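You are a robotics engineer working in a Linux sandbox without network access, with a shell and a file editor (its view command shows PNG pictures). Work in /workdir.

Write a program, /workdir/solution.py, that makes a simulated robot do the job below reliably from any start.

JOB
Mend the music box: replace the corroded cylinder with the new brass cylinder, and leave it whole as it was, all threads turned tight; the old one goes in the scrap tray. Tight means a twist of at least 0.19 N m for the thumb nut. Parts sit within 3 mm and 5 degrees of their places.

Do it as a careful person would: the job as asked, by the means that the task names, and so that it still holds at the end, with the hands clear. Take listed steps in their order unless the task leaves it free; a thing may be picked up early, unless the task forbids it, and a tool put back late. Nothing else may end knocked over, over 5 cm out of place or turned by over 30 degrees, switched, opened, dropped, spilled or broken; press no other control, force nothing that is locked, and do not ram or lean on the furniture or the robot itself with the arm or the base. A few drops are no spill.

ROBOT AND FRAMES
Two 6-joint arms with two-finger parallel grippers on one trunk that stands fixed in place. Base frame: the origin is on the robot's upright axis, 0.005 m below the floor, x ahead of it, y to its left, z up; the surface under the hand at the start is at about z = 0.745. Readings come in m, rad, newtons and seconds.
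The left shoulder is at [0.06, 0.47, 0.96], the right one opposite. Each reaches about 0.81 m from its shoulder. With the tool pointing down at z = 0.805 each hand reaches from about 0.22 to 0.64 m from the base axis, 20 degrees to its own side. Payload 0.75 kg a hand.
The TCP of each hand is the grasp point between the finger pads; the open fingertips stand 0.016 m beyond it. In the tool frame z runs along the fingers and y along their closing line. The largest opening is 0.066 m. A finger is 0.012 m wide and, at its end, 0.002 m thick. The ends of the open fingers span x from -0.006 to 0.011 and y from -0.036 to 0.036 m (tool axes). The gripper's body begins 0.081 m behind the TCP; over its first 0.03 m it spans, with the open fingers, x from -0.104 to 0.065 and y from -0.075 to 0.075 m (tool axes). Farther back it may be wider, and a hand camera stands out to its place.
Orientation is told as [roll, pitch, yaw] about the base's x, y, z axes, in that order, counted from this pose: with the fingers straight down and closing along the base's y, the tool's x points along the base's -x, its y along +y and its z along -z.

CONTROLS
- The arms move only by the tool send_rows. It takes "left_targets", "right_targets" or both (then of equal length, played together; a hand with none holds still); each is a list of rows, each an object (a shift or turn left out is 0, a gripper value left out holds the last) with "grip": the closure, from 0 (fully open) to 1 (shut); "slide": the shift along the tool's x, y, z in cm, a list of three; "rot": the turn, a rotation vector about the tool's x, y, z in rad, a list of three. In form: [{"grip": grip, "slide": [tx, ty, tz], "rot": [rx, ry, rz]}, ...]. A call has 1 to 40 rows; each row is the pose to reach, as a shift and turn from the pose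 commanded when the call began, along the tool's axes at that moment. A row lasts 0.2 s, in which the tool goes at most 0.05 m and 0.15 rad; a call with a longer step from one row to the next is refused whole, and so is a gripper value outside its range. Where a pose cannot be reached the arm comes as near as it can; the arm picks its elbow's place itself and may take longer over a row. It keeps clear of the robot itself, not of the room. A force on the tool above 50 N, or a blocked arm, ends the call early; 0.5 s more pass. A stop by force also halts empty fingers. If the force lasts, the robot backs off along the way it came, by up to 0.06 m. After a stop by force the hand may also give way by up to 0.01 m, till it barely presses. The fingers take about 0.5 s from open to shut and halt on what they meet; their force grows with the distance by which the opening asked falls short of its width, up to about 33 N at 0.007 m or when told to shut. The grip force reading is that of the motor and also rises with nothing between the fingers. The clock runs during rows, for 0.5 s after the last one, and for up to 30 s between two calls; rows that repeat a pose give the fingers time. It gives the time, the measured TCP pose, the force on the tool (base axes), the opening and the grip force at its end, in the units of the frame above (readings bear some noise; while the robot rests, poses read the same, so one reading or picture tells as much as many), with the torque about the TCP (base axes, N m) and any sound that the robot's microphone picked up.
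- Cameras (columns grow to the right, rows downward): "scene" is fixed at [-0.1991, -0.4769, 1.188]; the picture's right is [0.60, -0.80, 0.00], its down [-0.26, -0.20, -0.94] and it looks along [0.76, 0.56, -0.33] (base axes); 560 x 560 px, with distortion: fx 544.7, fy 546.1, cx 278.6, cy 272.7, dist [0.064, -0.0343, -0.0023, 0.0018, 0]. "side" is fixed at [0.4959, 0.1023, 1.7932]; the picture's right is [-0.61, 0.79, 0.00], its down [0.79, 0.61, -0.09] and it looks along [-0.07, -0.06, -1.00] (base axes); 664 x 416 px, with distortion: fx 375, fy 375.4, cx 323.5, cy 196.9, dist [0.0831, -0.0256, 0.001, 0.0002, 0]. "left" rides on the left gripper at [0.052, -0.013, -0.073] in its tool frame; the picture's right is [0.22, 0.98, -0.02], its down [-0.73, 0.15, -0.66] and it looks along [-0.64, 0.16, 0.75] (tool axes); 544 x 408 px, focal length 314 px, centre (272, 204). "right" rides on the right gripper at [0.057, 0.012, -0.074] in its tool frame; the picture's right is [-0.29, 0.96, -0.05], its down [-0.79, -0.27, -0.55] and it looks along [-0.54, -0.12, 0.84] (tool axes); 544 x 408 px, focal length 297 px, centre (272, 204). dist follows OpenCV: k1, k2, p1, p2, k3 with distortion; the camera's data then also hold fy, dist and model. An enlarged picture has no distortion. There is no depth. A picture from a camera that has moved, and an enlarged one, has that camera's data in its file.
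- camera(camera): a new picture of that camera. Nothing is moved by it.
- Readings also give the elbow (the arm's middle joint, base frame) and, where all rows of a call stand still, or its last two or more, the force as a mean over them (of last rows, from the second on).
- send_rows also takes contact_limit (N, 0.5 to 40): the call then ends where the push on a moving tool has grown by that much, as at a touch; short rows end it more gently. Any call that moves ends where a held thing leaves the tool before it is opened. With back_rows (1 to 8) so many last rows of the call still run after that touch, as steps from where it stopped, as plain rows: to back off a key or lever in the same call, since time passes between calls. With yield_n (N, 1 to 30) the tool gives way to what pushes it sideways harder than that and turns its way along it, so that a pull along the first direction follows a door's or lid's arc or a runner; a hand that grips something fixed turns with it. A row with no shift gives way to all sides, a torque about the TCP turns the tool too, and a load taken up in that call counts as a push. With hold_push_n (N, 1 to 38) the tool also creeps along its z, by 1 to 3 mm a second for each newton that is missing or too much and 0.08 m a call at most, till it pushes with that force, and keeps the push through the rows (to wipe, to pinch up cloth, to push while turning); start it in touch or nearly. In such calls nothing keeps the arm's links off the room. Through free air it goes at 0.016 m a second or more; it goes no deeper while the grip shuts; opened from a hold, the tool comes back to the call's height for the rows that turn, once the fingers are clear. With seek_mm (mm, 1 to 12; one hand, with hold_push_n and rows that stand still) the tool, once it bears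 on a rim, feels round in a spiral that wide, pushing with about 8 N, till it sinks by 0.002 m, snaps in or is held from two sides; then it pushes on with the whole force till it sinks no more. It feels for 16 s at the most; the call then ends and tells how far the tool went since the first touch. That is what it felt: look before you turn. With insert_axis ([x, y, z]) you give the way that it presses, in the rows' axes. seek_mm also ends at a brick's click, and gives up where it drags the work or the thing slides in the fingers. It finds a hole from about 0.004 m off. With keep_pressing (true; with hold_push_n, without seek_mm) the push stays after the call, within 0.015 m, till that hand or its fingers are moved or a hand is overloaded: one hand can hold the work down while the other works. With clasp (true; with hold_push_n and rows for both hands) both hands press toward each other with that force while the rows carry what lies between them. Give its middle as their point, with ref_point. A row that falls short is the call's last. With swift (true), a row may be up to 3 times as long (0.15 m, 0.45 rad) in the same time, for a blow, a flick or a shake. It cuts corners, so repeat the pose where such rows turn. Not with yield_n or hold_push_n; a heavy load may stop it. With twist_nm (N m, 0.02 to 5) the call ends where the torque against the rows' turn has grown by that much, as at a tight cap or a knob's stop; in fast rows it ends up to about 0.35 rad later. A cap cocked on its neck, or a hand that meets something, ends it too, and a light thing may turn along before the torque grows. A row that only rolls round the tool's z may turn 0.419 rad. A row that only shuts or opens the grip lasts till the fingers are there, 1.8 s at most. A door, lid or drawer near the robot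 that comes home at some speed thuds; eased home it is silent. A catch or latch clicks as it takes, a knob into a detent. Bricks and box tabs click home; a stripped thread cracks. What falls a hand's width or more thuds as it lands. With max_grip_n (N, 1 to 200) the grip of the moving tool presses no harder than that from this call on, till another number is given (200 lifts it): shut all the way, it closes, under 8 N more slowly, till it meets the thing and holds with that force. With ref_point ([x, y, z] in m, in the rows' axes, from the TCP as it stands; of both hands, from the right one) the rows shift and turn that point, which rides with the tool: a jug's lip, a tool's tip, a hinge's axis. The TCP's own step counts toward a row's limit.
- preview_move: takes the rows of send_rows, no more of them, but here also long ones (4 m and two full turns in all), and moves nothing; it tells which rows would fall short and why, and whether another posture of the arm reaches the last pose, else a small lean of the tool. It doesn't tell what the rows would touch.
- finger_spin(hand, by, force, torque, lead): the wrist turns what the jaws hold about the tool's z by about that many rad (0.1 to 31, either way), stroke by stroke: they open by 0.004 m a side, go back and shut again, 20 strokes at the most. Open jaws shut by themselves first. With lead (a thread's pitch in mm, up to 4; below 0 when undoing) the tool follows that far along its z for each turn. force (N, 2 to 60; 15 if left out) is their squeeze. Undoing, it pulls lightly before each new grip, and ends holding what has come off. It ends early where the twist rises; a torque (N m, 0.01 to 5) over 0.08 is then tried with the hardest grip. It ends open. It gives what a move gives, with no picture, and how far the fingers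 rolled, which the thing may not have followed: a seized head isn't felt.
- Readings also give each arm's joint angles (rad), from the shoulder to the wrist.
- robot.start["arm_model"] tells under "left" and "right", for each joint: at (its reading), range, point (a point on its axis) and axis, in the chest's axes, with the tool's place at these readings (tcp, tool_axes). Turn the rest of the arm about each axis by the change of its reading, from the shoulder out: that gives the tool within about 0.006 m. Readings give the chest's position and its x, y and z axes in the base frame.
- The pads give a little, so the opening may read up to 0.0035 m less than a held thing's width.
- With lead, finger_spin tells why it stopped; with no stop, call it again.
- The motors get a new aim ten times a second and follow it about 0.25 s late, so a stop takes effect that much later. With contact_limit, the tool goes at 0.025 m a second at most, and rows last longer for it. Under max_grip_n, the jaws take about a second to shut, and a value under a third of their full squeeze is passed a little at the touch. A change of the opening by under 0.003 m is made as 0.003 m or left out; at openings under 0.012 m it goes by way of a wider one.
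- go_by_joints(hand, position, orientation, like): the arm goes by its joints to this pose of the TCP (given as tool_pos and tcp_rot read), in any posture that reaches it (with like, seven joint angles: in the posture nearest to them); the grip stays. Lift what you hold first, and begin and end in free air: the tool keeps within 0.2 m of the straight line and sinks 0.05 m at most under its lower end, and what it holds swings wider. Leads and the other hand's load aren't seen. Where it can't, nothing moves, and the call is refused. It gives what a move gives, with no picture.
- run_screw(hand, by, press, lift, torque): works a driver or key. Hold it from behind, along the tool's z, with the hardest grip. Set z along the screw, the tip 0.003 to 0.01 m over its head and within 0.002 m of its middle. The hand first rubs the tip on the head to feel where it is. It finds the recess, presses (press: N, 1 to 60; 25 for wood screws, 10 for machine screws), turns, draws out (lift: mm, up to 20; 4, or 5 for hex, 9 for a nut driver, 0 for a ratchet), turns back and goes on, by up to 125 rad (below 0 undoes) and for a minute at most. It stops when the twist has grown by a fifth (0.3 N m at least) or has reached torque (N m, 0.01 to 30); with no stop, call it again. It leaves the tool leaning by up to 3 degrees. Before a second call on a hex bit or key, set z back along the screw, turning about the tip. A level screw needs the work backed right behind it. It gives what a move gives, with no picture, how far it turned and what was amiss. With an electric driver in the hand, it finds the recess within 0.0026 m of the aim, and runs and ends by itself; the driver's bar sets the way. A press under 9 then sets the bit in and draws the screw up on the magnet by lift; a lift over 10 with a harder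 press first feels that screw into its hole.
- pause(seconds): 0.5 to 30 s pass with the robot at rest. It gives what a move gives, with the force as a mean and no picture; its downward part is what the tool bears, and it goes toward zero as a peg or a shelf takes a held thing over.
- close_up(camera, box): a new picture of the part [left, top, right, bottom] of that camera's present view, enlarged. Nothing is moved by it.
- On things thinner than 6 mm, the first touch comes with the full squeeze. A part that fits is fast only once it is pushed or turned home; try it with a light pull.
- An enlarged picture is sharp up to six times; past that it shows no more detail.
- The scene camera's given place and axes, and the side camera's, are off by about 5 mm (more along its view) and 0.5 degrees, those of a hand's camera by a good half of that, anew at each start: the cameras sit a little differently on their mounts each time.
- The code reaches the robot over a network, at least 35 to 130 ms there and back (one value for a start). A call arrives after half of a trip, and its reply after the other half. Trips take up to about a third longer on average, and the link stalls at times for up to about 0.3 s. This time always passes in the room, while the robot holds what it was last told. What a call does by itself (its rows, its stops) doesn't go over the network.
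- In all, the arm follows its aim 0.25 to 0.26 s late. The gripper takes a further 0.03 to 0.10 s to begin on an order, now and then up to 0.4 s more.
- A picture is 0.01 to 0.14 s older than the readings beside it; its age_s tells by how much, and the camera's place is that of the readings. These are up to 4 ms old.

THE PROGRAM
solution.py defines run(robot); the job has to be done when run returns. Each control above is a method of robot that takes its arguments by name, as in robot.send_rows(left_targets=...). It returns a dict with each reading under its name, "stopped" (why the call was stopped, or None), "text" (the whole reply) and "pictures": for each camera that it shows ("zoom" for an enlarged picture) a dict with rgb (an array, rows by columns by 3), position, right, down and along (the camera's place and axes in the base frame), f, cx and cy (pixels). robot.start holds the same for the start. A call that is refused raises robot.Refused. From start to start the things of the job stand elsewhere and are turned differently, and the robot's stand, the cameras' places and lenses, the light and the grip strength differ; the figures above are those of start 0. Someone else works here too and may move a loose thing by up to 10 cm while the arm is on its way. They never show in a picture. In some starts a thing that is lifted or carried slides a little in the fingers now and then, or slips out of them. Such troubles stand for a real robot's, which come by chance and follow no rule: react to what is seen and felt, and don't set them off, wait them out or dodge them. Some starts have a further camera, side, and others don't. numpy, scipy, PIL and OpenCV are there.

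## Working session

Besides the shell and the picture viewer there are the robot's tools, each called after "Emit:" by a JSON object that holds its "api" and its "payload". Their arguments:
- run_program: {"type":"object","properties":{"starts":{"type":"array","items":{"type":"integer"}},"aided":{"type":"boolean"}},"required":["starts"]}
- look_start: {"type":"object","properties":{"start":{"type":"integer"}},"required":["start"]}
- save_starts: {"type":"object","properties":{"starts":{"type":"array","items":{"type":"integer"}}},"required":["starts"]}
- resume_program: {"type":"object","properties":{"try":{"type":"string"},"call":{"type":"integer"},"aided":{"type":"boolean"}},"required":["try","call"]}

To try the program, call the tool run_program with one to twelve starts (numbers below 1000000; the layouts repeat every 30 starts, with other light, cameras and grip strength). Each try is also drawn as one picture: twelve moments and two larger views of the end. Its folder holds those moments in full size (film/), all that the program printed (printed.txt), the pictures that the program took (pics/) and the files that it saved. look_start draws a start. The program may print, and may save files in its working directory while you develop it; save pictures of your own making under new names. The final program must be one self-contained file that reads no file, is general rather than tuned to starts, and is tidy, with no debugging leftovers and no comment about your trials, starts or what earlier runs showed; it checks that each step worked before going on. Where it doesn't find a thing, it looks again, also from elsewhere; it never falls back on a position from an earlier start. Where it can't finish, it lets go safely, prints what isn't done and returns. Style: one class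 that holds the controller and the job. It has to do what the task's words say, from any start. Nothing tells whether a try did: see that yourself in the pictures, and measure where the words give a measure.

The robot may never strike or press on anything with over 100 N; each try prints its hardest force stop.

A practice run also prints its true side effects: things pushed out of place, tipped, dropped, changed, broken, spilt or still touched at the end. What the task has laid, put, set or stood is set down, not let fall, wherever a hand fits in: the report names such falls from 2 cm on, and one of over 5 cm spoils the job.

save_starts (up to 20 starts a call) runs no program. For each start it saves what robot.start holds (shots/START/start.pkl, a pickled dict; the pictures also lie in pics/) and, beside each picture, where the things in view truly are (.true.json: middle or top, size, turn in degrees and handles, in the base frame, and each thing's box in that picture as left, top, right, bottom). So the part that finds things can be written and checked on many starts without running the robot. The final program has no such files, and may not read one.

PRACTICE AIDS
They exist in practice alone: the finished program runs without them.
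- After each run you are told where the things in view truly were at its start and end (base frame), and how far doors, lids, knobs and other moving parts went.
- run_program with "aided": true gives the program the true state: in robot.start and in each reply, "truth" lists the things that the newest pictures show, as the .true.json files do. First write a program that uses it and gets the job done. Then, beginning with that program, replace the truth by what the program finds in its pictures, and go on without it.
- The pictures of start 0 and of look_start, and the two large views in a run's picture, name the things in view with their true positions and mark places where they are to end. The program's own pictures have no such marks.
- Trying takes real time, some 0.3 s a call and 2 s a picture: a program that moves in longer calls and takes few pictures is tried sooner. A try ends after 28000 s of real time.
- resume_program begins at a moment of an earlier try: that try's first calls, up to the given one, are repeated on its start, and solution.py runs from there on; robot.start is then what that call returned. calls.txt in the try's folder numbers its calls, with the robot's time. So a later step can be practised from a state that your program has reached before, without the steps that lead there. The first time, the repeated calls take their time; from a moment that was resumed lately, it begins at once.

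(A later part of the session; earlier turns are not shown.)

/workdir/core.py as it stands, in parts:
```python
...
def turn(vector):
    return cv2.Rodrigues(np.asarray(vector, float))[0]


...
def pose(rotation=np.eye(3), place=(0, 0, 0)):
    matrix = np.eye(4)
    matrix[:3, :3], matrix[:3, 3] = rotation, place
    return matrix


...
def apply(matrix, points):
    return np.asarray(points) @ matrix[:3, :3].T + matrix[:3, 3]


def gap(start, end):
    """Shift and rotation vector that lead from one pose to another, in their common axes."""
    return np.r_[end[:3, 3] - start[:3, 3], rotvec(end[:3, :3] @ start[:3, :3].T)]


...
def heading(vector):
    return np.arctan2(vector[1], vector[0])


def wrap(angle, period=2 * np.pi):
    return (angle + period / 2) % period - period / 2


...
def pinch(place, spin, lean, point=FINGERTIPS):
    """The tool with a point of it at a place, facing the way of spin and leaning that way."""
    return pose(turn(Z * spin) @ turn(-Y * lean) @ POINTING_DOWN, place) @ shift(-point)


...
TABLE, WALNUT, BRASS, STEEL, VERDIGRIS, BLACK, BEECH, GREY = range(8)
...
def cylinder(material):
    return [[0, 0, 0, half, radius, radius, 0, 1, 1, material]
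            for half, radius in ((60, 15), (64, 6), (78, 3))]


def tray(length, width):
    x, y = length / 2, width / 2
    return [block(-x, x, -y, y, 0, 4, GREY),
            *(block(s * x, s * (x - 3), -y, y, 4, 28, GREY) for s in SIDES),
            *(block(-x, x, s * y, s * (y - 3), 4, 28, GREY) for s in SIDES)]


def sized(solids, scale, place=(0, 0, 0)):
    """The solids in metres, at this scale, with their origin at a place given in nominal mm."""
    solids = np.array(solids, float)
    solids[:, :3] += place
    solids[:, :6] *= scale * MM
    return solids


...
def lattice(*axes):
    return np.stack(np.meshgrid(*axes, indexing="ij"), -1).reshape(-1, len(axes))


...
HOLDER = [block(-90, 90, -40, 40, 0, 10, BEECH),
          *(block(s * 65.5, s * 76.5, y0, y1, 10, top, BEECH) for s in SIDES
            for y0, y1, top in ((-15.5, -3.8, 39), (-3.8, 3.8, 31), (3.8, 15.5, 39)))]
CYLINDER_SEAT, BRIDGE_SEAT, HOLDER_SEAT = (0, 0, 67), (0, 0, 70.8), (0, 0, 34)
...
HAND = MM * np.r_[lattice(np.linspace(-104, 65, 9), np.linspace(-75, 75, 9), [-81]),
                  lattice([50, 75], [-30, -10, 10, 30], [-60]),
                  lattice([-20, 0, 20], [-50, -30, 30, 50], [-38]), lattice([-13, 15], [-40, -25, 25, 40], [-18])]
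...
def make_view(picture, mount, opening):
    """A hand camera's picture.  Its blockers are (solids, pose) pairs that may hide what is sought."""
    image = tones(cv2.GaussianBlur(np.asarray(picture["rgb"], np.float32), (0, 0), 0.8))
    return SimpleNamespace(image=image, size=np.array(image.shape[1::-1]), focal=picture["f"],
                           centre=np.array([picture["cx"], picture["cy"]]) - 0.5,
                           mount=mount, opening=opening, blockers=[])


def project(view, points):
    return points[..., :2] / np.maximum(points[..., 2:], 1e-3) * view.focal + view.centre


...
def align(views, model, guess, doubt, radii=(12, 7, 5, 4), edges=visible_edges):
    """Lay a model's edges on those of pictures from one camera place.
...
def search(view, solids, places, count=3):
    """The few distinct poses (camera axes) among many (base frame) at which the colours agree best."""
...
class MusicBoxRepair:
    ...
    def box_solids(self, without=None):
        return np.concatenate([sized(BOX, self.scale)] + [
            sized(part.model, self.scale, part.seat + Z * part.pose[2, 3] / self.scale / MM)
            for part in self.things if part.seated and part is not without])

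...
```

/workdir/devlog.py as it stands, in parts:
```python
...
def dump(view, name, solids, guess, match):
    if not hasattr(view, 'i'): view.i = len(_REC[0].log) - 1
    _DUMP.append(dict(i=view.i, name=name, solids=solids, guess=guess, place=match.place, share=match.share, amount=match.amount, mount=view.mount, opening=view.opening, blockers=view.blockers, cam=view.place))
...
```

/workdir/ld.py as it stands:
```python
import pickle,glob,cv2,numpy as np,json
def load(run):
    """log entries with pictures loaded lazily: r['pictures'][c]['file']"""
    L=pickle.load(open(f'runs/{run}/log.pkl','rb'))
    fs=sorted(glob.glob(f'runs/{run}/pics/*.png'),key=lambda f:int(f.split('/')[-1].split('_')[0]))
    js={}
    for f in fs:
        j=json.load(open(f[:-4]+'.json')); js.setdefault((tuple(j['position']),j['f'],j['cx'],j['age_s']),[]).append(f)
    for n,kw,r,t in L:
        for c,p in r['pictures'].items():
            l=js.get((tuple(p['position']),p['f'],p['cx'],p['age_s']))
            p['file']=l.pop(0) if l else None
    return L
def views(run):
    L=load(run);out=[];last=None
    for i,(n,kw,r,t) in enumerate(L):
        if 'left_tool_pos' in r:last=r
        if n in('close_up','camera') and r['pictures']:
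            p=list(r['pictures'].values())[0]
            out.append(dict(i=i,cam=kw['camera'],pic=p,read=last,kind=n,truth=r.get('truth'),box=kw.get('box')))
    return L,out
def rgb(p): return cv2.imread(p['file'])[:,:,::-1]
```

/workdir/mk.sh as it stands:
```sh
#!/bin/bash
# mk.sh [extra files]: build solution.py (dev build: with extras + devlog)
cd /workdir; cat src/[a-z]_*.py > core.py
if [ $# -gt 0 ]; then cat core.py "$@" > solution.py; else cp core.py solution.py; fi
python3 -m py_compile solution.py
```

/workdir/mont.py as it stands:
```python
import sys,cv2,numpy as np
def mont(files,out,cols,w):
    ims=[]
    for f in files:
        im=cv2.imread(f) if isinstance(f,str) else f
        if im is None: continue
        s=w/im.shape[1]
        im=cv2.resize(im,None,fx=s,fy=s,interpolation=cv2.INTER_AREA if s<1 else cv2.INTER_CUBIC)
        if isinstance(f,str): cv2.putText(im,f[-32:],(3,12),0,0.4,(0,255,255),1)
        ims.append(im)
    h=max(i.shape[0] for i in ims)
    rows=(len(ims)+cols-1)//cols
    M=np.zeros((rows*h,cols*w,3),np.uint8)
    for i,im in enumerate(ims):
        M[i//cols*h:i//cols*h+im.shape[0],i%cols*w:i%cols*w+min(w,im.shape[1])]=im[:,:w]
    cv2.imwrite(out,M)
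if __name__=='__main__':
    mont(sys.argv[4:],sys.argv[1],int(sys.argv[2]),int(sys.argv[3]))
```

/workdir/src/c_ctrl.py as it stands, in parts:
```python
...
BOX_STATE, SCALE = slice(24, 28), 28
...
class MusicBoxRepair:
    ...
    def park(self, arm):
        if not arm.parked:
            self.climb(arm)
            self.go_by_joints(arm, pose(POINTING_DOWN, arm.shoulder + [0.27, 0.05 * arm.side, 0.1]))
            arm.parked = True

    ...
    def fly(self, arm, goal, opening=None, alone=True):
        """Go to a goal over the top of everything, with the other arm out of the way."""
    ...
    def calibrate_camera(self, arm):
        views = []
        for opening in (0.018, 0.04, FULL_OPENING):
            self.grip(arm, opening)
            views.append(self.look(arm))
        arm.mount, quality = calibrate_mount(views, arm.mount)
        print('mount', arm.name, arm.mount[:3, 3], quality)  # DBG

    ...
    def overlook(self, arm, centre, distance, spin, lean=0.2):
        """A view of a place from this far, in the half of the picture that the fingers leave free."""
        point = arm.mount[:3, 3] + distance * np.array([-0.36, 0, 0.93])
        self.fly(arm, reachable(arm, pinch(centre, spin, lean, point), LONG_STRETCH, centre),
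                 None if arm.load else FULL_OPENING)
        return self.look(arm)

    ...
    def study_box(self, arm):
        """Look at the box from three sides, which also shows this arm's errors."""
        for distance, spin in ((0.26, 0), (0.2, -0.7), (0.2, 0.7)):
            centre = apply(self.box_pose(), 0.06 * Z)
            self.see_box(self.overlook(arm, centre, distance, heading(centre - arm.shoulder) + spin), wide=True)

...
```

Emit:
{"api": "run_program", "payload": {"starts": [30,31,32,33,34,35,36,37,38,39], "aided": true}}

```text
start 30: the program ran to its end; ended at 51 s after 39 calls; force stops 0; side effects: none; picture: runs/012_start30/film.png
truly, at the start (base frame, m): music box middle [0.441, -0.006, 0.789], turned -76.0 degrees; brass cylinder middle [0.449, -0.261, 0.778], turned -99.0 degrees; bearing bridge middle [0.458, -0.002, 0.824], turned -76.0 degrees; thumb nut middle [0.45, 0.068, 0.828], turned 178.0 degrees; thumb nut middle [0.483, -0.067, 0.828], turned -76.0 degrees; corroded cylinder middle [0.441, -0.006, 0.81], turned -76.0 degrees; scrap top [0.529, 0.292, 0.749], turned -132.0 degrees; cylinder holder middle [0.449, -0.261, 0.764], turned -99.0 degrees
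truly, at the end (base frame, m): music box middle [0.441, -0.006, 0.789], turned -76.0 degrees; brass cylinder middle [0.449, -0.261, 0.778], turned -99.0 degrees; bearing bridge middle [0.458, -0.002, 0.824], turned -76.0 degrees; thumb nut middle [0.45, 0.068, 0.828], turned 178.0 degrees; thumb nut middle [0.483, -0.067, 0.828], turned -76.0 degrees; corroded cylinder middle [0.441, -0.006, 0.81], turned -76.0 degrees; scrap top [0.529, 0.292, 0.749], turned -132.0 degrees; scrap tray middle [0.529, 0.292, 0.759], turned -132.0 degrees
truly, parts that move: lantern crank turns from 0 (shut) to 360 (open) degrees: -0 at the start, -0 to -0 on the way, -0 at the end

real 30 s, cpu 1 s, calls 40

start 31: the program ran to its end; ended at 51 s after 39 calls; force stops 0; side effects: none; picture: runs/012_start31/film.png
truly, at the start (base frame, m): music box middle [0.39, -0.132, 0.777], turned -105.0 degrees; brass cylinder middle [0.33, -0.38, 0.766], turned -94.0 degrees; bearing bridge middle [0.408, -0.137, 0.815], turned -105.0 degrees; thumb nut middle [0.436, -0.068, 0.819], turned 46.0 degrees; thumb nut middle [0.397, -0.211, 0.819], turned -23.0 degrees; corroded cylinder middle [0.39, -0.132, 0.8], turned -105.0 degrees; scrap top [0.402, 0.121, 0.734], turned -107.0 degrees; scrap tray middle [0.402, 0.121, 0.744], turned -107.0 degrees; cylinder holder middle [0.33, -0.38, 0.751], turned -94.0 degrees; music box leaflet middle [0.674, -0.068, 0.863], turned -87.0 degrees
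truly, at the end (base frame, m): music box middle [0.39, -0.132, 0.777], turned -105.0 degrees; brass cylinder middle [0.33, -0.38, 0.766], turned -94.0 degrees; bearing bridge middle [0.408, -0.137, 0.815], turned -105.0 degrees; thumb nut middle [0.436, -0.068, 0.819], turned 46.0 degrees; thumb nut middle [0.397, -0.211, 0.819], turned -23.0 degrees; corroded cylinder middle [0.39, -0.132, 0.8], turned -105.0 degrees; scrap top [0.402, 0.121, 0.734], turned -107.0 degrees; scrap tray middle [0.402, 0.121, 0.744], turned -107.0 degrees

real 33 s, cpu 1 s, calls 40

start 32: the program ran to its end; ended at 52 s after 39 calls; force stops 0; side effects: none; picture: runs/012_start32/film.png
truly, at the start (base frame, m): music box middle [0.364, -0.039, 0.795], turned -103.0 degrees; brass cylinder middle [0.355, -0.296, 0.784], turned -98.0 degrees; bearing bridge middle [0.383, -0.043, 0.833], turned -103.0 degrees; thumb nut middle [0.409, 0.027, 0.837], turned -103.0 degrees; thumb nut middle [0.375, -0.118, 0.839], turned -149.0 degrees; corroded cylinder middle [0.364, -0.039, 0.819], turned -103.0 degrees; scrap top [0.419, 0.24, 0.752], turned -99.0 degrees; cylinder holder middle [0.355, -0.296, 0.769], turned -98.0 degrees; scrap tray middle [0.419, 0.24, 0.761], turned -99.0 degrees
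truly, at the end (base frame, m): music box middle [0.364, -0.039, 0.795], turned -103.0 degrees; brass cylinder middle [0.355, -0.296, 0.784], turned -98.0 degrees; bearing bridge middle [0.383, -0.043, 0.833], turned -103.0 degrees; thumb nut middle [0.409, 0.027, 0.837], turned -103.0 degrees; thumb nut middle [0.375, -0.118, 0.839], turned -149.0 degrees; corroded cylinder middle [0.364, -0.039, 0.819], turned -103.0 degrees; scrap top [0.419, 0.24, 0.752], turned -99.0 degrees; scrap tray middle [0.419, 0.24, 0.761], turned -99.0 degrees; cylinder holder middle [0.355, -0.296, 0.769], turned -98.0 degrees
truly, parts that move: lantern crank turns from 0 (shut) to 360 (open) degrees: -0 at the start, -0 to -0 on the way, -0 at the end

real 32 s, cpu 1 s, calls 40

start 33: the program ran to its end; ended at 50 s after 39 calls; force stops 0; side effects: none; picture: runs/012_start33/film.png
truly, at the start (base frame, m): music box middle [0.412, -0.003, 0.777], turned -97.0 degrees; brass cylinder middle [0.4, -0.248, 0.767], turned 91.0 degrees; bearing bridge middle [0.429, -0.006, 0.81], turned -97.0 degrees; thumb nut middle [0.445, 0.059, 0.814], turned -97.0 degrees; thumb nut middle [0.429, -0.072, 0.815], turned -116.0 degrees; corroded cylinder middle [0.412, -0.003, 0.797], turned -97.0 degrees; scrap top [0.433, 0.303, 0.739], turned -81.0 degrees; cylinder holder middle [0.4, -0.248, 0.753], turned -89.0 degrees; scrap tray middle [0.433, 0.303, 0.749], turned -81.0 degrees
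truly, at the end (base frame, m): music box middle [0.412, -0.003, 0.777], turned -97.0 degrees; brass cylinder middle [0.4, -0.248, 0.767], turned 91.0 degrees; bearing bridge middle [0.429, -0.006, 0.81], turned -97.0 degrees; thumb nut middle [0.445, 0.059, 0.814], turned -97.0 degrees; thumb nut middle [0.429, -0.072, 0.815], turned -116.0 degrees; corroded cylinder middle [0.412, -0.003, 0.797], turned -97.0 degrees; scrap top [0.433, 0.303, 0.739], turned -81.0 degrees; scrap tray middle [0.433, 0.303, 0.749], turned -81.0 degrees; cylinder holder middle [0.4, -0.248, 0.753], turned -89.0 degrees
truly, parts that move: lantern crank turns from 0 (shut) to 360 (open) degrees: -0 at the start, -0 to -0 on the way, -0 at the end

real 31 s, cpu 1 s, calls 40

start 34: the program ran to its end; ended at 52 s after 39 calls; force stops 0; side effects: none; picture: runs/012_start34/film.png
truly, at the start (base frame, m): music box middle [0.575, -0.173, 0.784], turned -113.0 degrees; brass cylinder middle [0.478, -0.388, 0.774], turned -76.0 degrees; bearing bridge middle [0.591, -0.18, 0.819], turned -113.0 degrees; thumb nut middle [0.626, -0.12, 0.823], turned -113.0 degrees; thumb nut middle [0.572, -0.247, 0.824], turned -120.0 degrees; corroded cylinder middle [0.575, -0.173, 0.806], turned -113.0 degrees; scrap top [0.515, 0.173, 0.744], turned -126.0 degrees; cylinder holder middle [0.478, -0.388, 0.759], turned -76.0 degrees; scrap tray middle [0.515, 0.173, 0.754], turned -126.0 degrees
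truly, at the end (base frame, m): music box middle [0.575, -0.173, 0.784], turned -113.0 degrees; brass cylinder middle [0.478, -0.388, 0.774], turned -76.0 degrees; bearing bridge middle [0.591, -0.18, 0.819], turned -113.0 degrees; thumb nut middle [0.626, -0.12, 0.823], turned -113.0 degrees; thumb nut middle [0.572, -0.247, 0.824], turned -120.0 degrees; corroded cylinder middle [0.575, -0.173, 0.806], turned -113.0 degrees; scrap top [0.515, 0.173, 0.744], turned -126.0 degrees
truly, parts that move: lantern crank turns from 0 (shut) to 360 (open) degrees: -0 at the start, -0 to -0 on the way, -0 at the end

real 33 s, cpu 1 s, calls 40

start 35: the program ran to its end; ended at 50 s after 39 calls; force stops 0; side effects: none; picture: runs/012_start35/film.png
truly, at the start (base frame, m): music box middle [0.408, -0.18, 0.779], turned -150.0 degrees; brass cylinder middle [0.396, -0.471, 0.768], turned -108.0 degrees; bearing bridge middle [0.418, -0.196, 0.815], turned -150.0 degrees; thumb nut middle [0.484, -0.167, 0.821], turned 62.0 degrees; thumb nut middle [0.36, -0.239, 0.821], turned 67.0 degrees; corroded cylinder middle [0.408, -0.18, 0.801], turned -150.0 degrees; scrap top [0.53, 0.084, 0.738], turned -89.0 degrees; cylinder holder middle [0.396, -0.471, 0.754], turned -108.0 degrees; scrap tray middle [0.53, 0.084, 0.748], turned -89.0 degrees
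truly, at the end (base frame, m): music box middle [0.408, -0.18, 0.779], turned -150.0 degrees; brass cylinder middle [0.396, -0.471, 0.768], turned -108.0 degrees; bearing bridge middle [0.418, -0.196, 0.815], turned -150.0 degrees; thumb nut middle [0.484, -0.167, 0.821], turned 62.0 degrees; thumb nut middle [0.36, -0.239, 0.821], turned 67.0 degrees; corroded cylinder middle [0.408, -0.18, 0.801], turned -150.0 degrees; scrap top [0.53, 0.084, 0.738], turned -89.0 degrees

real 31 s, cpu 1 s, calls 40

start 36: the program ran to its end; ended at 51 s after 39 calls; force stops 0; side effects: none; picture: runs/012_start36/film.png
truly, at the start (base frame, m): music box middle [0.428, 0.026, 0.781], turned -74.0 degrees; brass cylinder middle [0.436, -0.226, 0.771], turned -105.0 degrees; bearing bridge middle [0.445, 0.03, 0.815], turned -74.0 degrees; thumb nut middle [0.434, 0.096, 0.819], turned -1.0 degrees; thumb nut middle [0.471, -0.031, 0.819], turned 41.0 degrees; corroded cylinder middle [0.428, 0.026, 0.802], turned -74.0 degrees; scrap top [0.438, 0.311, 0.743], turned -112.0 degrees; cylinder holder middle [0.436, -0.226, 0.758], turned -105.0 degrees; scrap tray middle [0.438, 0.311, 0.753], turned -112.0 degrees; music box leaflet middle [0.734, 0.129, 0.872], turned -94.0 degrees
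truly, at the end (base frame, m): music box middle [0.428, 0.026, 0.781], turned -74.0 degrees; brass cylinder middle [0.436, -0.226, 0.771], turned -105.0 degrees; bearing bridge middle [0.445, 0.03, 0.815], turned -74.0 degrees; thumb nut middle [0.434, 0.096, 0.819], turned -1.0 degrees; thumb nut middle [0.471, -0.031, 0.819], turned 41.0 degrees; corroded cylinder middle [0.428, 0.026, 0.802], turned -74.0 degrees; scrap top [0.438, 0.311, 0.743], turned -112.0 degrees; scrap tray middle [0.438, 0.311, 0.753], turned -112.0 degrees; cylinder holder middle [0.436, -0.226, 0.758], turned -105.0 degrees
truly, parts that move: lantern crank turns from 0 (shut) to 360 (open) degrees: -0 at the start, -0 to -0 on the way, -0 at the end

real 31 s, cpu 1 s, calls 40

start 37: the program ran to its end; ended at 50 s after 39 calls; force stops 0; side effects: none; picture: runs/012_start37/film.png
truly, at the start (base frame, m): music box middle [0.406, 0.007, 0.784], turned -104.0 degrees; brass cylinder middle [0.478, -0.223, 0.774], turned -74.0 degrees; bearing bridge middle [0.423, 0.003, 0.818], turned -104.0 degrees; thumb nut middle [0.446, 0.066, 0.822], turned -104.0 degrees; thumb nut middle [0.415, -0.064, 0.822], turned 167.0 degrees; corroded cylinder middle [0.406, 0.007, 0.805], turned -104.0 degrees; scrap top [0.462, 0.29, 0.746], turned -67.0 degrees; scrap tray middle [0.462, 0.29, 0.757], turned -67.0 degrees; cylinder holder middle [0.478, -0.223, 0.76], turned -74.0 degrees; music box leaflet middle [0.725, 0.267, 0.874], turned -85.0 degrees
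truly, at the end (base frame, m): music box middle [0.406, 0.007, 0.784], turned -104.0 degrees; brass cylinder middle [0.478, -0.223, 0.774], turned -74.0 degrees; bearing bridge middle [0.423, 0.003, 0.818], turned -104.0 degrees; thumb nut middle [0.446, 0.066, 0.822], turned -104.0 degrees; thumb nut middle [0.415, -0.064, 0.822], turned 167.0 degrees; corroded cylinder middle [0.406, 0.007, 0.805], turned -104.0 degrees; scrap top [0.462, 0.29, 0.746], turned -67.0 degrees; scrap tray middle [0.462, 0.29, 0.757], turned -67.0 degrees; cylinder holder middle [0.478, -0.223, 0.76], turned -74.0 degrees

real 31 s, cpu 1 s, calls 40

start 38: the program ran to its end; ended at 52 s after 39 calls; force stops 0; side effects: none; picture: runs/012_start38/film.png
truly, at the start (base frame, m): music box middle [0.376, -0.057, 0.774], turned -45.0 degrees; brass cylinder middle [0.501, -0.266, 0.764], turned 93.0 degrees; bearing bridge middle [0.389, -0.044, 0.808], turned -45.0 degrees; thumb nut middle [0.347, 0.008, 0.812], turned -45.0 degrees; thumb nut middle [0.442, -0.085, 0.813], turned -38.0 degrees; corroded cylinder middle [0.376, -0.057, 0.795], turned -45.0 degrees; scrap top [0.378, 0.253, 0.736], turned -80.0 degrees; scrap tray middle [0.378, 0.253, 0.746], turned -80.0 degrees; cylinder holder middle [0.501, -0.266, 0.75], turned -87.0 degrees
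truly, at the end (base frame, m): music box middle [0.376, -0.057, 0.774], turned -45.0 degrees; brass cylinder middle [0.501, -0.266, 0.764], turned 93.0 degrees; bearing bridge middle [0.389, -0.044, 0.808], turned -45.0 degrees; thumb nut middle [0.347, 0.008, 0.812], turned -45.0 degrees; thumb nut middle [0.442, -0.085, 0.813], turned -38.0 degrees; corroded cylinder middle [0.376, -0.057, 0.795], turned -45.0 degrees; scrap top [0.378, 0.253, 0.736], turned -80.0 degrees; scrap tray middle [0.378, 0.253, 0.746], turned -80.0 degrees

real 33 s, cpu 1 s, calls 40

start 39: the program ran to its end; ended at 51 s after 39 calls; force stops 0; side effects: none; picture: runs/012_start39/film.png
truly, at the start (base frame, m): music box middle [0.471, -0.122, 0.791], turned -90.0 degrees; brass cylinder middle [0.324, -0.228, 0.78], turned -95.0 degrees; bearing bridge middle [0.49, -0.122, 0.829], turned -90.0 degrees; thumb nut middle [0.499, -0.047, 0.833], turned -90.0 degrees; thumb nut middle [0.499, -0.196, 0.833], turned -90.0 degrees; corroded cylinder middle [0.471, -0.122, 0.814], turned -90.0 degrees; scrap top [0.392, 0.245, 0.748], turned -87.0 degrees; cylinder holder middle [0.324, -0.228, 0.764], turned -95.0 degrees; scrap tray middle [0.392, 0.245, 0.758], turned -87.0 degrees
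truly, at the end (base frame, m): music box middle [0.471, -0.122, 0.791], turned -90.0 degrees; brass cylinder middle [0.324, -0.228, 0.78], turned -95.0 degrees; bearing bridge middle [0.49, -0.122, 0.829], turned -90.0 degrees; thumb nut middle [0.499, -0.047, 0.833], turned -90.0 degrees; thumb nut middle [0.499, -0.196, 0.833], turned -90.0 degrees; corroded cylinder middle [0.471, -0.122, 0.814], turned -90.0 degrees; scrap top [0.392, 0.245, 0.748], turned -87.0 degrees; cylinder holder middle [0.324, -0.228, 0.764], turned -95.0 degrees; scrap tray middle [0.392, 0.245, 0.758], turned -87.0 degrees
truly, parts that move: lantern crank turns from 0 (shut) to 360 (open) degrees: -0 at the start, -0 to -0 on the way, -0 at the end

real 31 s, cpu 1 s, calls 40
```

```bash
cd /workdir && cat reach.py | head -20; python3 - <<'E'
import json,glob
for s in range(20):
    T={}
    for f in glob.glob(f'shots/{s}/pics/*.true.json'):
        d=json.load(open(f))
        for t in (d if isinstance(d,list) else d.get('things',[])): T[t['name']]=t
    print(s,[ (n[:8],T[n].get('yaw'),T[n].get('tilt')) for n in('music box','corroded cylinder','brass cylinder','cylinder holder') if n in T])
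print(T.keys()); print(T['brass cylinder']); print(T['scrap'] if 'scrap' in T else '')
print(d if not isinstance(d,list) else '')
E
```

```text
import json,glob,numpy as np
def things(s):
    th={}
    for f in glob.glob(f'shots/{s}/pics/*.true.json'):
        for t in json.load(open(f))['things']:
            th[(t['name'],tuple(t.get('centre',t.get('top'))))]=t
    return [th[k] for k in sorted(th)]
if __name__=='__main__':
  for s in range(20):
    o=''
    for t in things(s):
        if t['name'] in('thumb nut','brass cylinder','corroded cylinder','scrap tray','bearing bridge'):
            c=np.array(t['centre'][:2])
            if t['name']=='bearing bridge':
                y=np.radians(t['yaw']); c=c+0.022*np.array([-np.sin(y),np.cos(y)])
            o+=' %s L%.2f R%.2f |'%(t['name'][:5],np.hypot(*(c-[.06,.47])),np.hypot(*(c-[.06,-.47])))
    print(s,o)
0 [('music bo', -76.0, 0), ('corroded', -76.0, 0), ('brass cy', -99.0, 0), ('cylinder', -99.0, 0)]
1 [('music bo', -105.0, 0), ('corroded', -105.0, 0), ('brass cy', -94.0, 0), ('cylinder', -94.0, 0)]
2 [('music bo', -103.0, 0), ('corroded', -103.0, 0), ('brass cy', -98.0, 0), ('cylinder', -98.0, 0)]
3 [('music bo', -97.0, 0), ('corroded', -97.0, 0), ('brass cy', 91.0, 0), ('cylinder', -89.0, 0)]
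4 [('music bo', -113.0, 0), ('corroded', -113.0, 0), ('brass cy', -76.0, 0), ('cylinder', -76.0, 0)]
5 [('music bo', -150.0, 0), ('corroded', -150.0, 0), ('brass cy', -108.0, 0), ('cylinder', -108.0, 0)]
6 [('music bo', -74.0, 0), ('corroded', -74.0, 0), ('brass cy', -105.0, 0), ('cylinder', -105.0, 0)]
7 [('music bo', -104.0, 0), ('corroded', -104.0, 0), ('brass cy', -74.0, 0), ('cylinder', -74.0, 0)]
8 [('music bo', -45.0, 0), ('corroded', -45.0, 0), ('brass cy', 93.0, 0), ('cylinder', -87.0, 0)]
9 [('music bo', -90.0, 0), ('corroded', -90.0, 0), ('brass cy', -95.0, 0), ('cylinder', -95.0, 0)]
10 [('music bo', -34.0, 0), ('corroded', -34.0, 0), ('brass cy', -85.0, 0), ('cylinder', -85.0, 0)]
11 [('music bo', -65.0, 0), ('corroded', -65.0, 0), ('brass cy', -110.0, 0), ('cylinder', -110.0, 0)]
12 [('music bo', -14.0, 0), ('corroded', -14.0, 0), ('brass cy', -81.0, 0), ('cylinder', -81.0, 0)]
13 [('music bo', -90.0, 0), ('corroded', -90.0, 0), ('brass cy', -94.0, 0), ('cylinder', -94.0, 0)]
14 [('music bo', -84.0, 0), ('corroded', -84.0, 0), ('brass cy', -89.0, 0), ('cylinder', -89.0, 0)]
15 [('music bo', -91.0, 0), ('corroded', -91.0, 0), ('brass cy', -104.0, 0), ('cylinder', -104.0, 0)]
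16 [('music bo', -79.0, 0), ('corroded', -79.0, 0), ('brass cy', -76.0, 0), ('cylinder', -76.0, 0)]
17 [('music bo', -78.0, 0), ('corroded', -78.0, 0), ('brass cy', -77.0, 0), ('cylinder', -77.0, 0)]
18 [('music bo', -75.0, 0), ('corroded', -75.0, 0), ('brass cy', -86.0, 0), ('cylinder', -86.0, 0)]
19 [('music bo', -61.0, 0), ('corroded', -61.0, 0), ('brass cy', -62.0, 0), ('cylinder', -62.0, 0)]
dict_keys(['music box', 'brass cylinder', 'bearing bridge', 'thumb nut', 'corroded cylinder', 'scrap', 'cylinder holder', 'scrap tray', 'music box leaflet'])
{'name': 'brass cylinder', 'centre': [0.474, -0.137, 0.782], 'size': [0.161, 0.031, 0.031], 'yaw': -62.0, 'tilt': 0, 'foot_top_z': [0.766, 0.797]}
{'name': 'scrap', 'top': [0.291, 0.391, 0.75], 'size': [0.2, 0.109], 'yaw': -89.0}
{'time_s': 0.0, 'things': [{'name': 'music box', 'centre': [0.398, 0.133, 0.793], 'size': [0.247, 0.144, 0.093], 'yaw': -61.0, 'tilt': 0, 'foot_top_z': [0.747, 0.839], 'box': [0, 0, 202, 153]}, {'name': 'brass cylinder', 'centre': [0.474, -0.137, 0.782], 'size': [0.161, 0.031, 0.031], 'yaw': -62.0, 'tilt': 0, 'foot_top_z': [0.766, 0.797]}, {'name': 'bearing bridge', 'centre': [0.415, 0.142, 0.83], 'size': [0.169, 0.061, 0.021], 'yaw': -61.0, 'tilt': 0, 'foot_top_z': [0.82, 0.84], 'box': [0, 30, 144, 150]}, {'name': 'thumb nut', 'centre': [0.387, 0.21, 0.835], 'size': [0.027, 0.027, 0.021], 'yaw': 47.0, 'tilt': 0, 'foot_top_z': [0.825, 0.846], 'box': [89, 72, 131, 110]}, {'name': 'thumb nut', 'centre': [0.458, 0.083, 0.836], 'size': [0.027, 0.027, 0.021], 'yaw': 122.0, 'tilt': 0, 'foot_top_z': [0.825, 0.846]}, {'name': 'corroded cylinder', 'centre': [0.398, 0.133, 0.816], 'size': [0.161, 0.031, 0.031], 'yaw': -61.0, 'tilt': 0, 'foot_top_z': [0.8, 0.831], 'box': [0, 32, 102, 104]}, {'name': 'scrap',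 'top': [0.291, 0.391, 0.75], 'size': [0.2, 0.109], 'yaw': -89.0}, {'name': 'cylinder holder', 'centre': [0.474, -0.137, 0.767], 'size': [0.186, 0.082, 0.04], 'yaw': -62.0, 'tilt': 0, 'foot_top_z': [0.747, 0.787]}, {'name': 'scrap tray', 'centre': [0.291, 0.391, 0.76], 'size': [0.206, 0.115, 0.027], 'yaw': -89.0, 'tilt': 0, 'foot_top_z': [0.747, 0.774], 'box': [223, 0, 453, 104]}, {'name': 'music box leaflet', 'centre': [0.678, 0.433, 0.879], 'size': [0.42, 0.193, 0.265], 'yaw': -72.0, 'tilt': 0, 'foot_top_z': [0.747, 1.012], 'box': [116, 232, 431, 408]}]}
```

```bash
cd /workdir && cat > e10.py <<'E'

def _tpose(t,z): return pose(turn(Z*np.radians(t['yaw'])),[*t['centre'][:2],z])
def run(robot):
    j=MusicBoxRepair(robot);T={t['name']:t for t in robot.start['truth']}
    b=T['music box']
    j.estimate[BOX_STATE]=[*b['centre'][:2],b['foot_top_z'][0],np.radians(b['yaw'])]
    for a in j.arms: j.park(a)
    a=j.right
    j.fly(a,pinch(a.shoulder*[1,.45,1]+[.3,0,0],0,0));j.calibrate_camera(a)
    j.study_box(a)
    for name in('corroded cylinder','brass cylinder'):
        c=np.array(T[name]['centre'])
        v=j.overlook(a,c,0.2,wrap(np.radians(T[name]['yaw']+90),np.pi),-0.2)
        x,y=project(v,apply(v.place,c))
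        robot.close_up(camera='right',box=[int(x-140),max(0,int(y-70)),int(x+140),int(y+70)])
    j.fly(a,pinch([0.36,0.05,1.05],0,0.7));robot.close_up(camera='right',box=[100,0,450,260])
    j.park(a)
    for z in(0.745,0.8):
      for y in(-0.45,-0.3,-0.15,0):
        o=''
        for x in(0.15,0.18,0.21,0.24,0.27):
            g=pinch([x,y,z],heading(np.array([x,y,z])-a.shoulder),0.2)
            st=gap(np.eye(4),inv(a.command)@g)
            r=robot.preview_move(right_targets=[{'slide':(st[:3]*100).tolist(),'rot':st[3:].tolist()}])
            o+=' B' if 'body' in r['text'] else ' ?' if 'short' in r['text'] else ' .'
        print('!',z,y,o)
E
./mk.sh e10.py devlog.py
```

```text
(no output)
```

Emit:
{"api": "run_program", "payload": {"starts": [3,13], "aided": true}}

```text
start 3: the program ran to its end; ended at 58 s after 74 calls; force stops 0; side effects: none; picture: runs/013_start3/film.png
truly, at the start (base frame, m): music box middle [0.412, -0.003, 0.777], turned -97.0 degrees; brass cylinder middle [0.4, -0.248, 0.767], turned 91.0 degrees; bearing bridge middle [0.429, -0.006, 0.81], turned -97.0 degrees; thumb nut middle [0.445, 0.059, 0.814], turned -97.0 degrees; thumb nut middle [0.429, -0.072, 0.815], turned -116.0 degrees; corroded cylinder middle [0.412, -0.003, 0.797], turned -97.0 degrees; scrap top [0.433, 0.304, 0.739], turned -81.0 degrees; cylinder holder middle [0.4, -0.248, 0.753], turned -89.0 degrees; scrap tray middle [0.433, 0.304, 0.749], turned -81.0 degrees
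truly, at the end (base frame, m): music box middle [0.412, -0.003, 0.777], turned -97.0 degrees; brass cylinder middle [0.4, -0.248, 0.767], turned 91.0 degrees; bearing bridge middle [0.429, -0.006, 0.81], turned -97.0 degrees; thumb nut middle [0.445, 0.059, 0.814], turned -97.0 degrees; thumb nut middle [0.429, -0.072, 0.815], turned -116.0 degrees; corroded cylinder middle [0.412, -0.003, 0.797], turned -97.0 degrees; scrap top [0.433, 0.304, 0.739], turned -81.0 degrees; scrap tray middle [0.433, 0.304, 0.749], turned -81.0 degrees; cylinder holder middle [0.4, -0.248, 0.753], turned -89.0 degrees
! 0.745 -0.45  B B B B .
! 0.745 -0.3  B B B B .
! 0.745 -0.15  B B B B .
! 0.745 0  B B B B .
! 0.8 -0.45  B B B B .
! 0.8 -0.3  B B B . .
! 0.8 -0.15  B B B . .
! 0.8 0  B B B . .
real 39 s, cpu 2 s, calls 75

start 13: the program ran to its end; ended at 53 s after 74 calls; force stops 0; side effects: none; picture: runs/013_start13/film.png
truly, at the start (base frame, m): music box middle [0.5, 0.067, 0.778], turned -90.0 degrees; brass cylinder middle [0.346, -0.158, 0.766], turned -94.0 degrees; bearing bridge middle [0.52, 0.067, 0.815], turned -90.0 degrees; thumb nut middle [0.528, 0.141, 0.821], turned 17.0 degrees; thumb nut middle [0.529, -0.007, 0.819], turned 20.0 degrees; corroded cylinder middle [0.5, 0.067, 0.801], turned -90.0 degrees; scrap top [0.347, 0.34, 0.735], turned -106.0 degrees; cylinder holder middle [0.346, -0.158, 0.751], turned -94.0 degrees; scrap tray middle [0.347, 0.34, 0.745], turned -106.0 degrees; music box leaflet middle [0.694, 0.071, 0.863], turned -94.0 degrees
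truly, at the end (base frame, m): music box middle [0.5, 0.067, 0.778], turned -90.0 degrees; brass cylinder middle [0.346, -0.158, 0.766], turned -94.0 degrees; bearing bridge middle [0.52, 0.067, 0.815], turned -90.0 degrees; thumb nut middle [0.528, 0.141, 0.821], turned 17.0 degrees; thumb nut middle [0.529, -0.007, 0.819], turned 20.0 degrees; corroded cylinder middle [0.5, 0.067, 0.801], turned -90.0 degrees; scrap top [0.347, 0.34, 0.735], turned -106.0 degrees; lantern crank middle [0.423, -0.603, 0.753], turned to -0.0 degrees (shut 0.0, open 360.0); scrap tray middle [0.347, 0.34, 0.745], turned -106.0 degrees
truly, parts that move: lantern crank turns from 0 (shut) to 360 (open) degrees: -0 at the start, -0 to -0 on the way, -0 at the end
! 0.745 -0.45  B B B B .
! 0.745 -0.3  B B B B .
! 0.745 -0.15  B B B B .
! 0.745 0  B B B B .
! 0.8 -0.45  B B B B .
! 0.8 -0.3  B B B . .
! 0.8 -0.15  B B B . .
! 0.8 0  B B B . .
real 36 s, cpu 2 s, calls 75
```

```bash
cd /workdir && python3 - <<'E'
from ld import *
from mont import mont
fs=[];g=[]
for r in('3','13'):
    L,V=views('013_start'+r)
    z=[v['pic']['file'] for v in V if v['kind']=='close_up']
    fs+=z[:2];g+=z[2:]
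print(L[-1][2]['text'][:300]);print(L[-17][2]['text'][:400]);print(L[-35][2]['text'][:400])
mont(fs,'v/a.png',2,760);mont(g,'v/b.png',2,800)
E
```

```text
every row is in reach
right hand would fall short: row 1 (row 1: the arm would meet the robot's body; short by 0.007 m and 0.0 rad; no clear posture reaches the last pose from here; it does with the tool turned by [-0.209, 0.157, -0.035] rad about the base axes)
right hand would fall short: row 1 (row 1: the arm would meet the robot's body; short by 0.128 m and 0.349 rad; no clear posture reaches the last pose from here)
```

View /workdir/v/a.png

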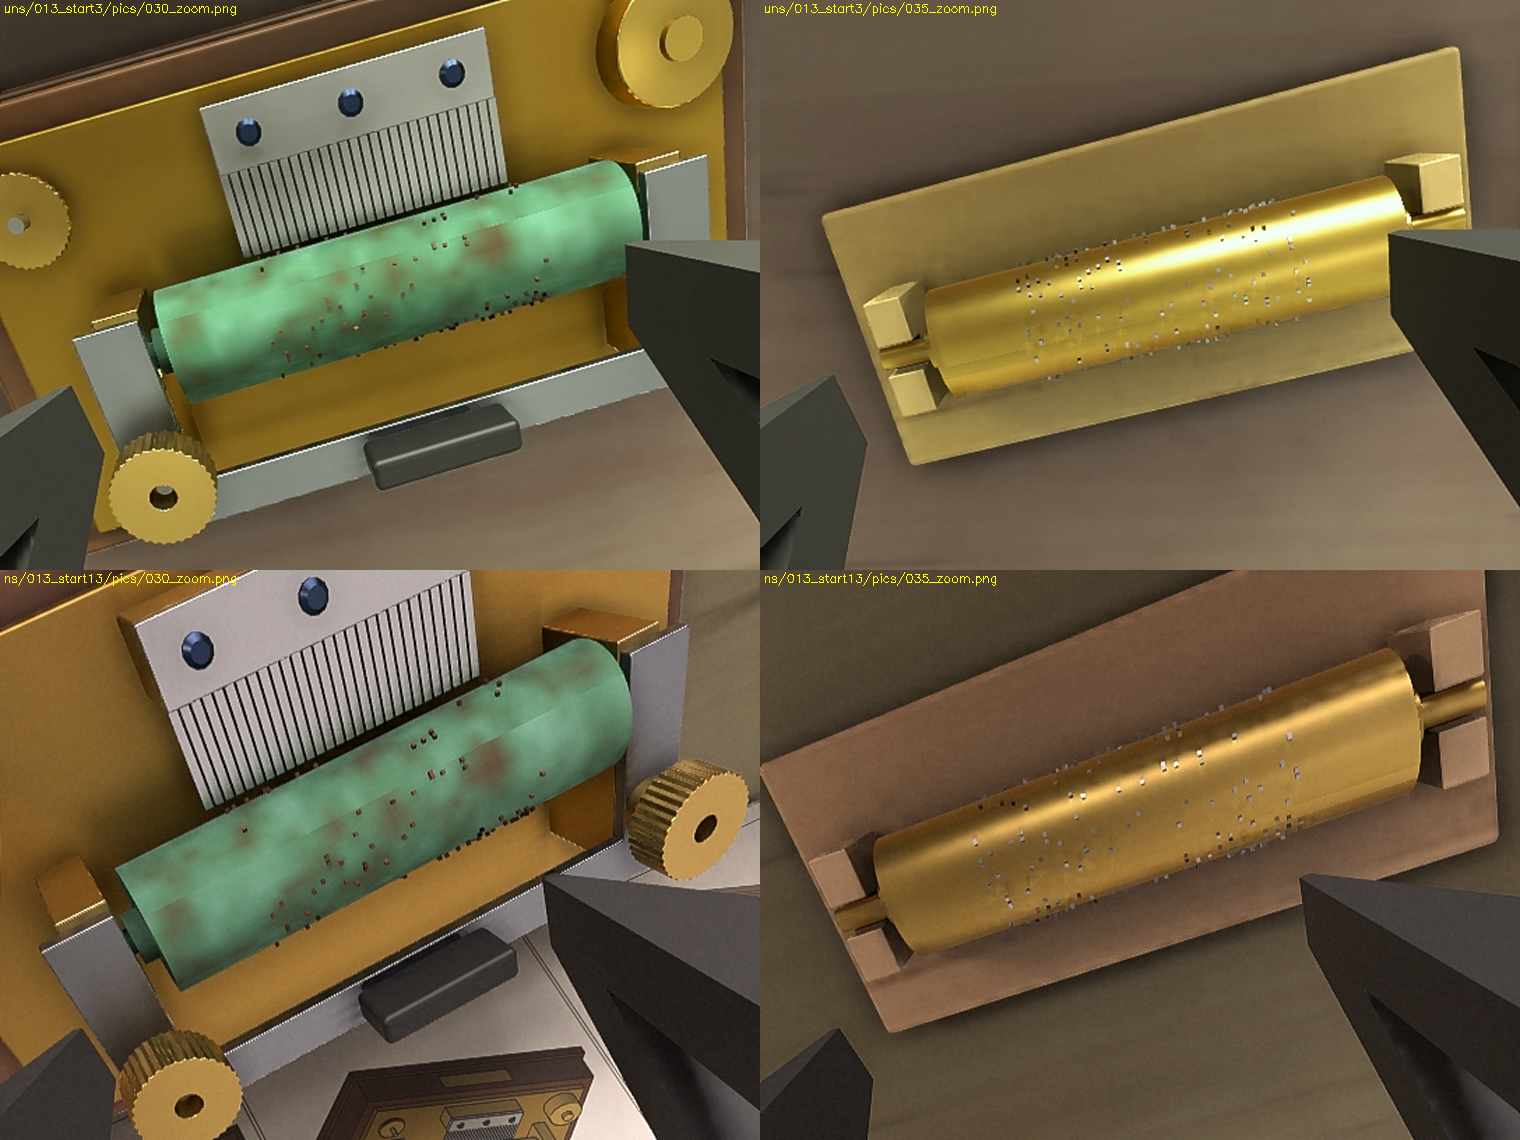

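View /workdir/v/b.png

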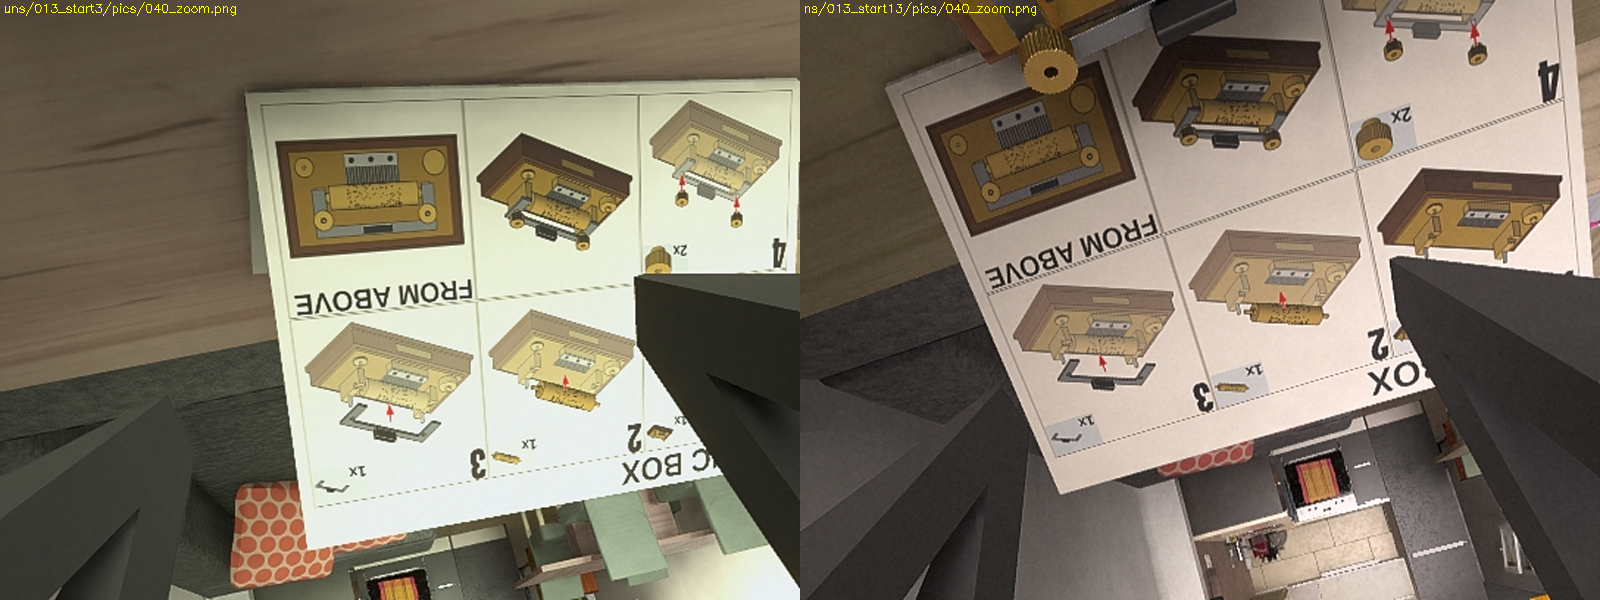

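```bash
cd /workdir
cat > g1.py <<'E'
import sys,pickle,time
from core import *
from ld import *
np.set_printoptions(precision=3,suppress=True,linewidth=200)
def surveyed(run):
    L,V=views(run);D=[d for d in pickle.load(open(f'runs/{run}/dump.pkl','rb')) if d['name']=='map'][0]
    T={}
    for n,kw,r,t in L: T.update({t['name']:t for t in r.get('truth') or []})
    vs=[]
    for v,(place,mount,op) in zip(V[6:],D['views']):
        w=make_view({**v['pic'],'rgb':rgb(v['pic'])},mount,op);w.place=place;w.rgb=rgb(v['pic']);w.cam=v['cam'];vs.append(w)
    return L,vs,T
if __name__=='__main__':
  for s in sys.argv[1:]:
    L,vs,T=surveyed('012_start'+s)
    j=MusicBoxRepair(SimpleNamespace(start=L[0][2]));j.estimate[26]=0.745
    for name,solids,period in(('music box',j.box_solids(),360),('cylinder holder',np.r_[sized(HOLDER,1),sized(cylinder(BRASS),1,HOLDER_SEAT)],180),('scrap tray',sized(tray(210,110),1),180)):
        t0=time.time()
        G=lattice(np.arange(.22,.7,.015),np.arange(-.6,.6,.015),np.radians(np.arange(0,period,15)))
        places=np.array([pose(turn(Z*a),[x,y,j.table]) for x,y,a in G])
        C=[]
        for i,v in enumerate(vs):
            for p,c in search(v,solids,places,2):
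                m=align([v],solids,p,[.01,.01,.03,.03,.03,.1],(7,5,3,3))
                P=inv(v.place)@m.place
                C.append((c*m.share,c,m.share,m.amount,i,norm(P[:2,3]-T[name]['centre'][:2])*1e3,wrap(np.degrees(heading(P[:3,0]))-T[name]['yaw'],period)))
        C.sort(reverse=True)
        ok=lambda c:c[5]<70 and abs(c[6])<15
        f=lambda c:'c%.2f q%.2f n%3d v%d %3d/%4d'%c[1:]
        print(s,name[:5],'%.0fs'%(time.time()-t0),'OK ' if ok(C[0]) else 'BAD',' ; '.join(f(c) for c in [c for c in C if ok(c)][:2]),'|| false',f([c for c in C if not ok(c)][0]))
E
export OMP_NUM_THREADS=1 OPENBLAS_NUM_THREADS=1; (python3 g1.py 30 31 32 33 34 > v/1.txt & python3 g1.py 35 36 37 38 39 > v/2.txt; wait); cat v/1.txt v/2.txt | sort -k2,2 -s
```

```text
30 cylin 3s OK  c0.58 q0.54 n 85 v2  28/   1 ; c0.55 q0.52 n 85 v5  39/   0 || false c0.59 q0.27 n 34 v0 361/ -64
31 cylin 3s OK  c0.59 q0.49 n 84 v5  39/   3 ; c0.63 q0.45 n 97 v3  20/   4 || false c0.59 q0.29 n 35 v4 135/  82
32 cylin 3s OK  c0.67 q0.53 n 99 v5  16/  -2 || false c0.65 q0.40 n 42 v0 295/  83
33 cylin 3s OK  c0.70 q0.59 n 81 v4  28/   2 ; c0.70 q0.50 n 91 v5  41/   1 || false c0.55 q0.28 n 29 v1 327/  84
34 cylin 3s BAD  || false c0.65 q0.28 n 22 v1 274/  79
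35 cylin 3s OK  c0.59 q0.50 n100 v4  36/   3 ; c0.56 q0.47 n 46 v5  39/   0 || false c0.44 q0.34 n 29 v0 388/ -39
36 cylin 3s OK  c0.64 q0.56 n 84 v4  13/   1 ; c0.59 q0.44 n 76 v3   9/   0 || false c0.56 q0.23 n 32 v0 329/ -65
37 cylin 3s BAD  || false c0.65 q0.29 n 34 v3 208/  68
38 cylin 3s OK  c0.55 q0.36 n 63 v2  19/   3 || false c0.54 q0.19 n 26 v0 298/  55
39 cylin 3s OK  c0.72 q0.48 n 90 v2  26/   3 ; c0.58 q0.48 n100 v5  29/  -1 || false c0.61 q0.28 n 43 v2 268/ -78
30 music 6s OK  c0.76 q0.61 n405 v2  32/   1 ; c0.70 q0.59 n336 v4  29/  -1 || false c0.51 q0.19 n 76 v3  58/-141
31 music 6s OK  c0.74 q0.62 n364 v2   6/   1 ; c0.75 q0.58 n390 v5  20/   3 || false c0.47 q0.19 n 78 v2  37/ 151
32 music 7s OK  c0.77 q0.63 n424 v5  13/   0 ; c0.68 q0.63 n349 v2  35/  -1 || false c0.49 q0.15 n 46 v3  14/-165
33 music 6s OK  c0.73 q0.60 n398 v5  28/   1 ; c0.69 q0.57 n319 v2   2/   0 || false c0.37 q0.32 n 41 v1 281/  77
34 music 6s OK  c0.65 q0.52 n126 v3   3/   0 ; c0.69 q0.48 n277 v4   8/   0 || false c0.61 q0.26 n 84 v5  38/ 171
35 music 6s OK  c0.75 q0.62 n401 v5  29/   2 ; c0.70 q0.60 n203 v3  15/   3 || false c0.52 q0.26 n157 v2  19/ 179
36 music 6s OK  c0.72 q0.60 n357 v1  35/   0 ; c0.71 q0.58 n209 v0  42/   0 || false c0.58 q0.16 n 34 v3  15/ 124
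37 music 6s OK  c0.69 q0.61 n341 v2  30/   3 ; c0.71 q0.59 n386 v5  14/   2 || false c0.48 q0.21 n 74 v0  39/ 131
38 music 6s OK  c0.74 q0.58 n410 v2   6/   1 ; c0.73 q0.55 n356 v5  22/   0 || false c0.40 q0.37 n251 v2   6/-178
39 music 6s OK  c0.72 q0.58 n348 v4  31/  -1 ; c0.74 q0.55 n306 v1  23/   3 || false c0.55 q0.32 n136 v2  19/-177
30 scrap 3s OK  c0.78 q0.58 n125 v0  25/   2 ; c0.80 q0.56 n139 v1  35/   2 || false c0.37 q0.26 n 37 v3 415/  57
31 scrap 3s OK  c0.74 q0.48 n115 v0  17/   2 ; c0.72 q0.36 n 97 v2   5/   1 || false c0.62 q0.49 n 79 v5  81/ -85
32 scrap 3s OK  c0.75 q0.56 n127 v2  25/   0 ; c0.72 q0.46 n 61 v1  31/  -1 || false c0.56 q0.38 n 23 v3 222/ -10
33 scrap 3s OK  c0.70 q0.50 n 84 v2  19/  -1 ; c0.75 q0.44 n 82 v0   9/   0 || false c0.65 q0.48 n 54 v5  80/ -86
34 scrap 3s OK  c0.70 q0.56 n109 v5  20/   0 ; c0.70 q0.56 n123 v2  33/   0 || false c0.61 q0.38 n 39 v0  92/ -88
35 scrap 3s OK  c0.80 q0.49 n 75 v1  25/   0 ; c0.78 q0.48 n 67 v2  21/   2 || false c0.71 q0.40 n 51 v4  41/ -85
36 scrap 3s OK  c0.75 q0.52 n101 v0  16/   0 ; c0.75 q0.51 n139 v1  10/   0 || false c0.58 q0.34 n 44 v2  74/ -89
37 scrap 3s OK  c0.73 q0.56 n 90 v2  19/   2 ; c0.76 q0.52 n109 v0  20/   1 || false c0.61 q0.53 n 46 v5  42/ -88
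38 scrap 3s OK  c0.77 q0.56 n 69 v1  23/   1 ; c0.73 q0.53 n 63 v5  18/   0 || false c0.55 q0.44 n 70 v3 873/  18
39 scrap 3s OK  c0.71 q0.51 n100 v0  29/   4 ; c0.75 q0.46 n 97 v0  19/   4 || false c0.62 q0.29 n 26 v5  81/ -86
```

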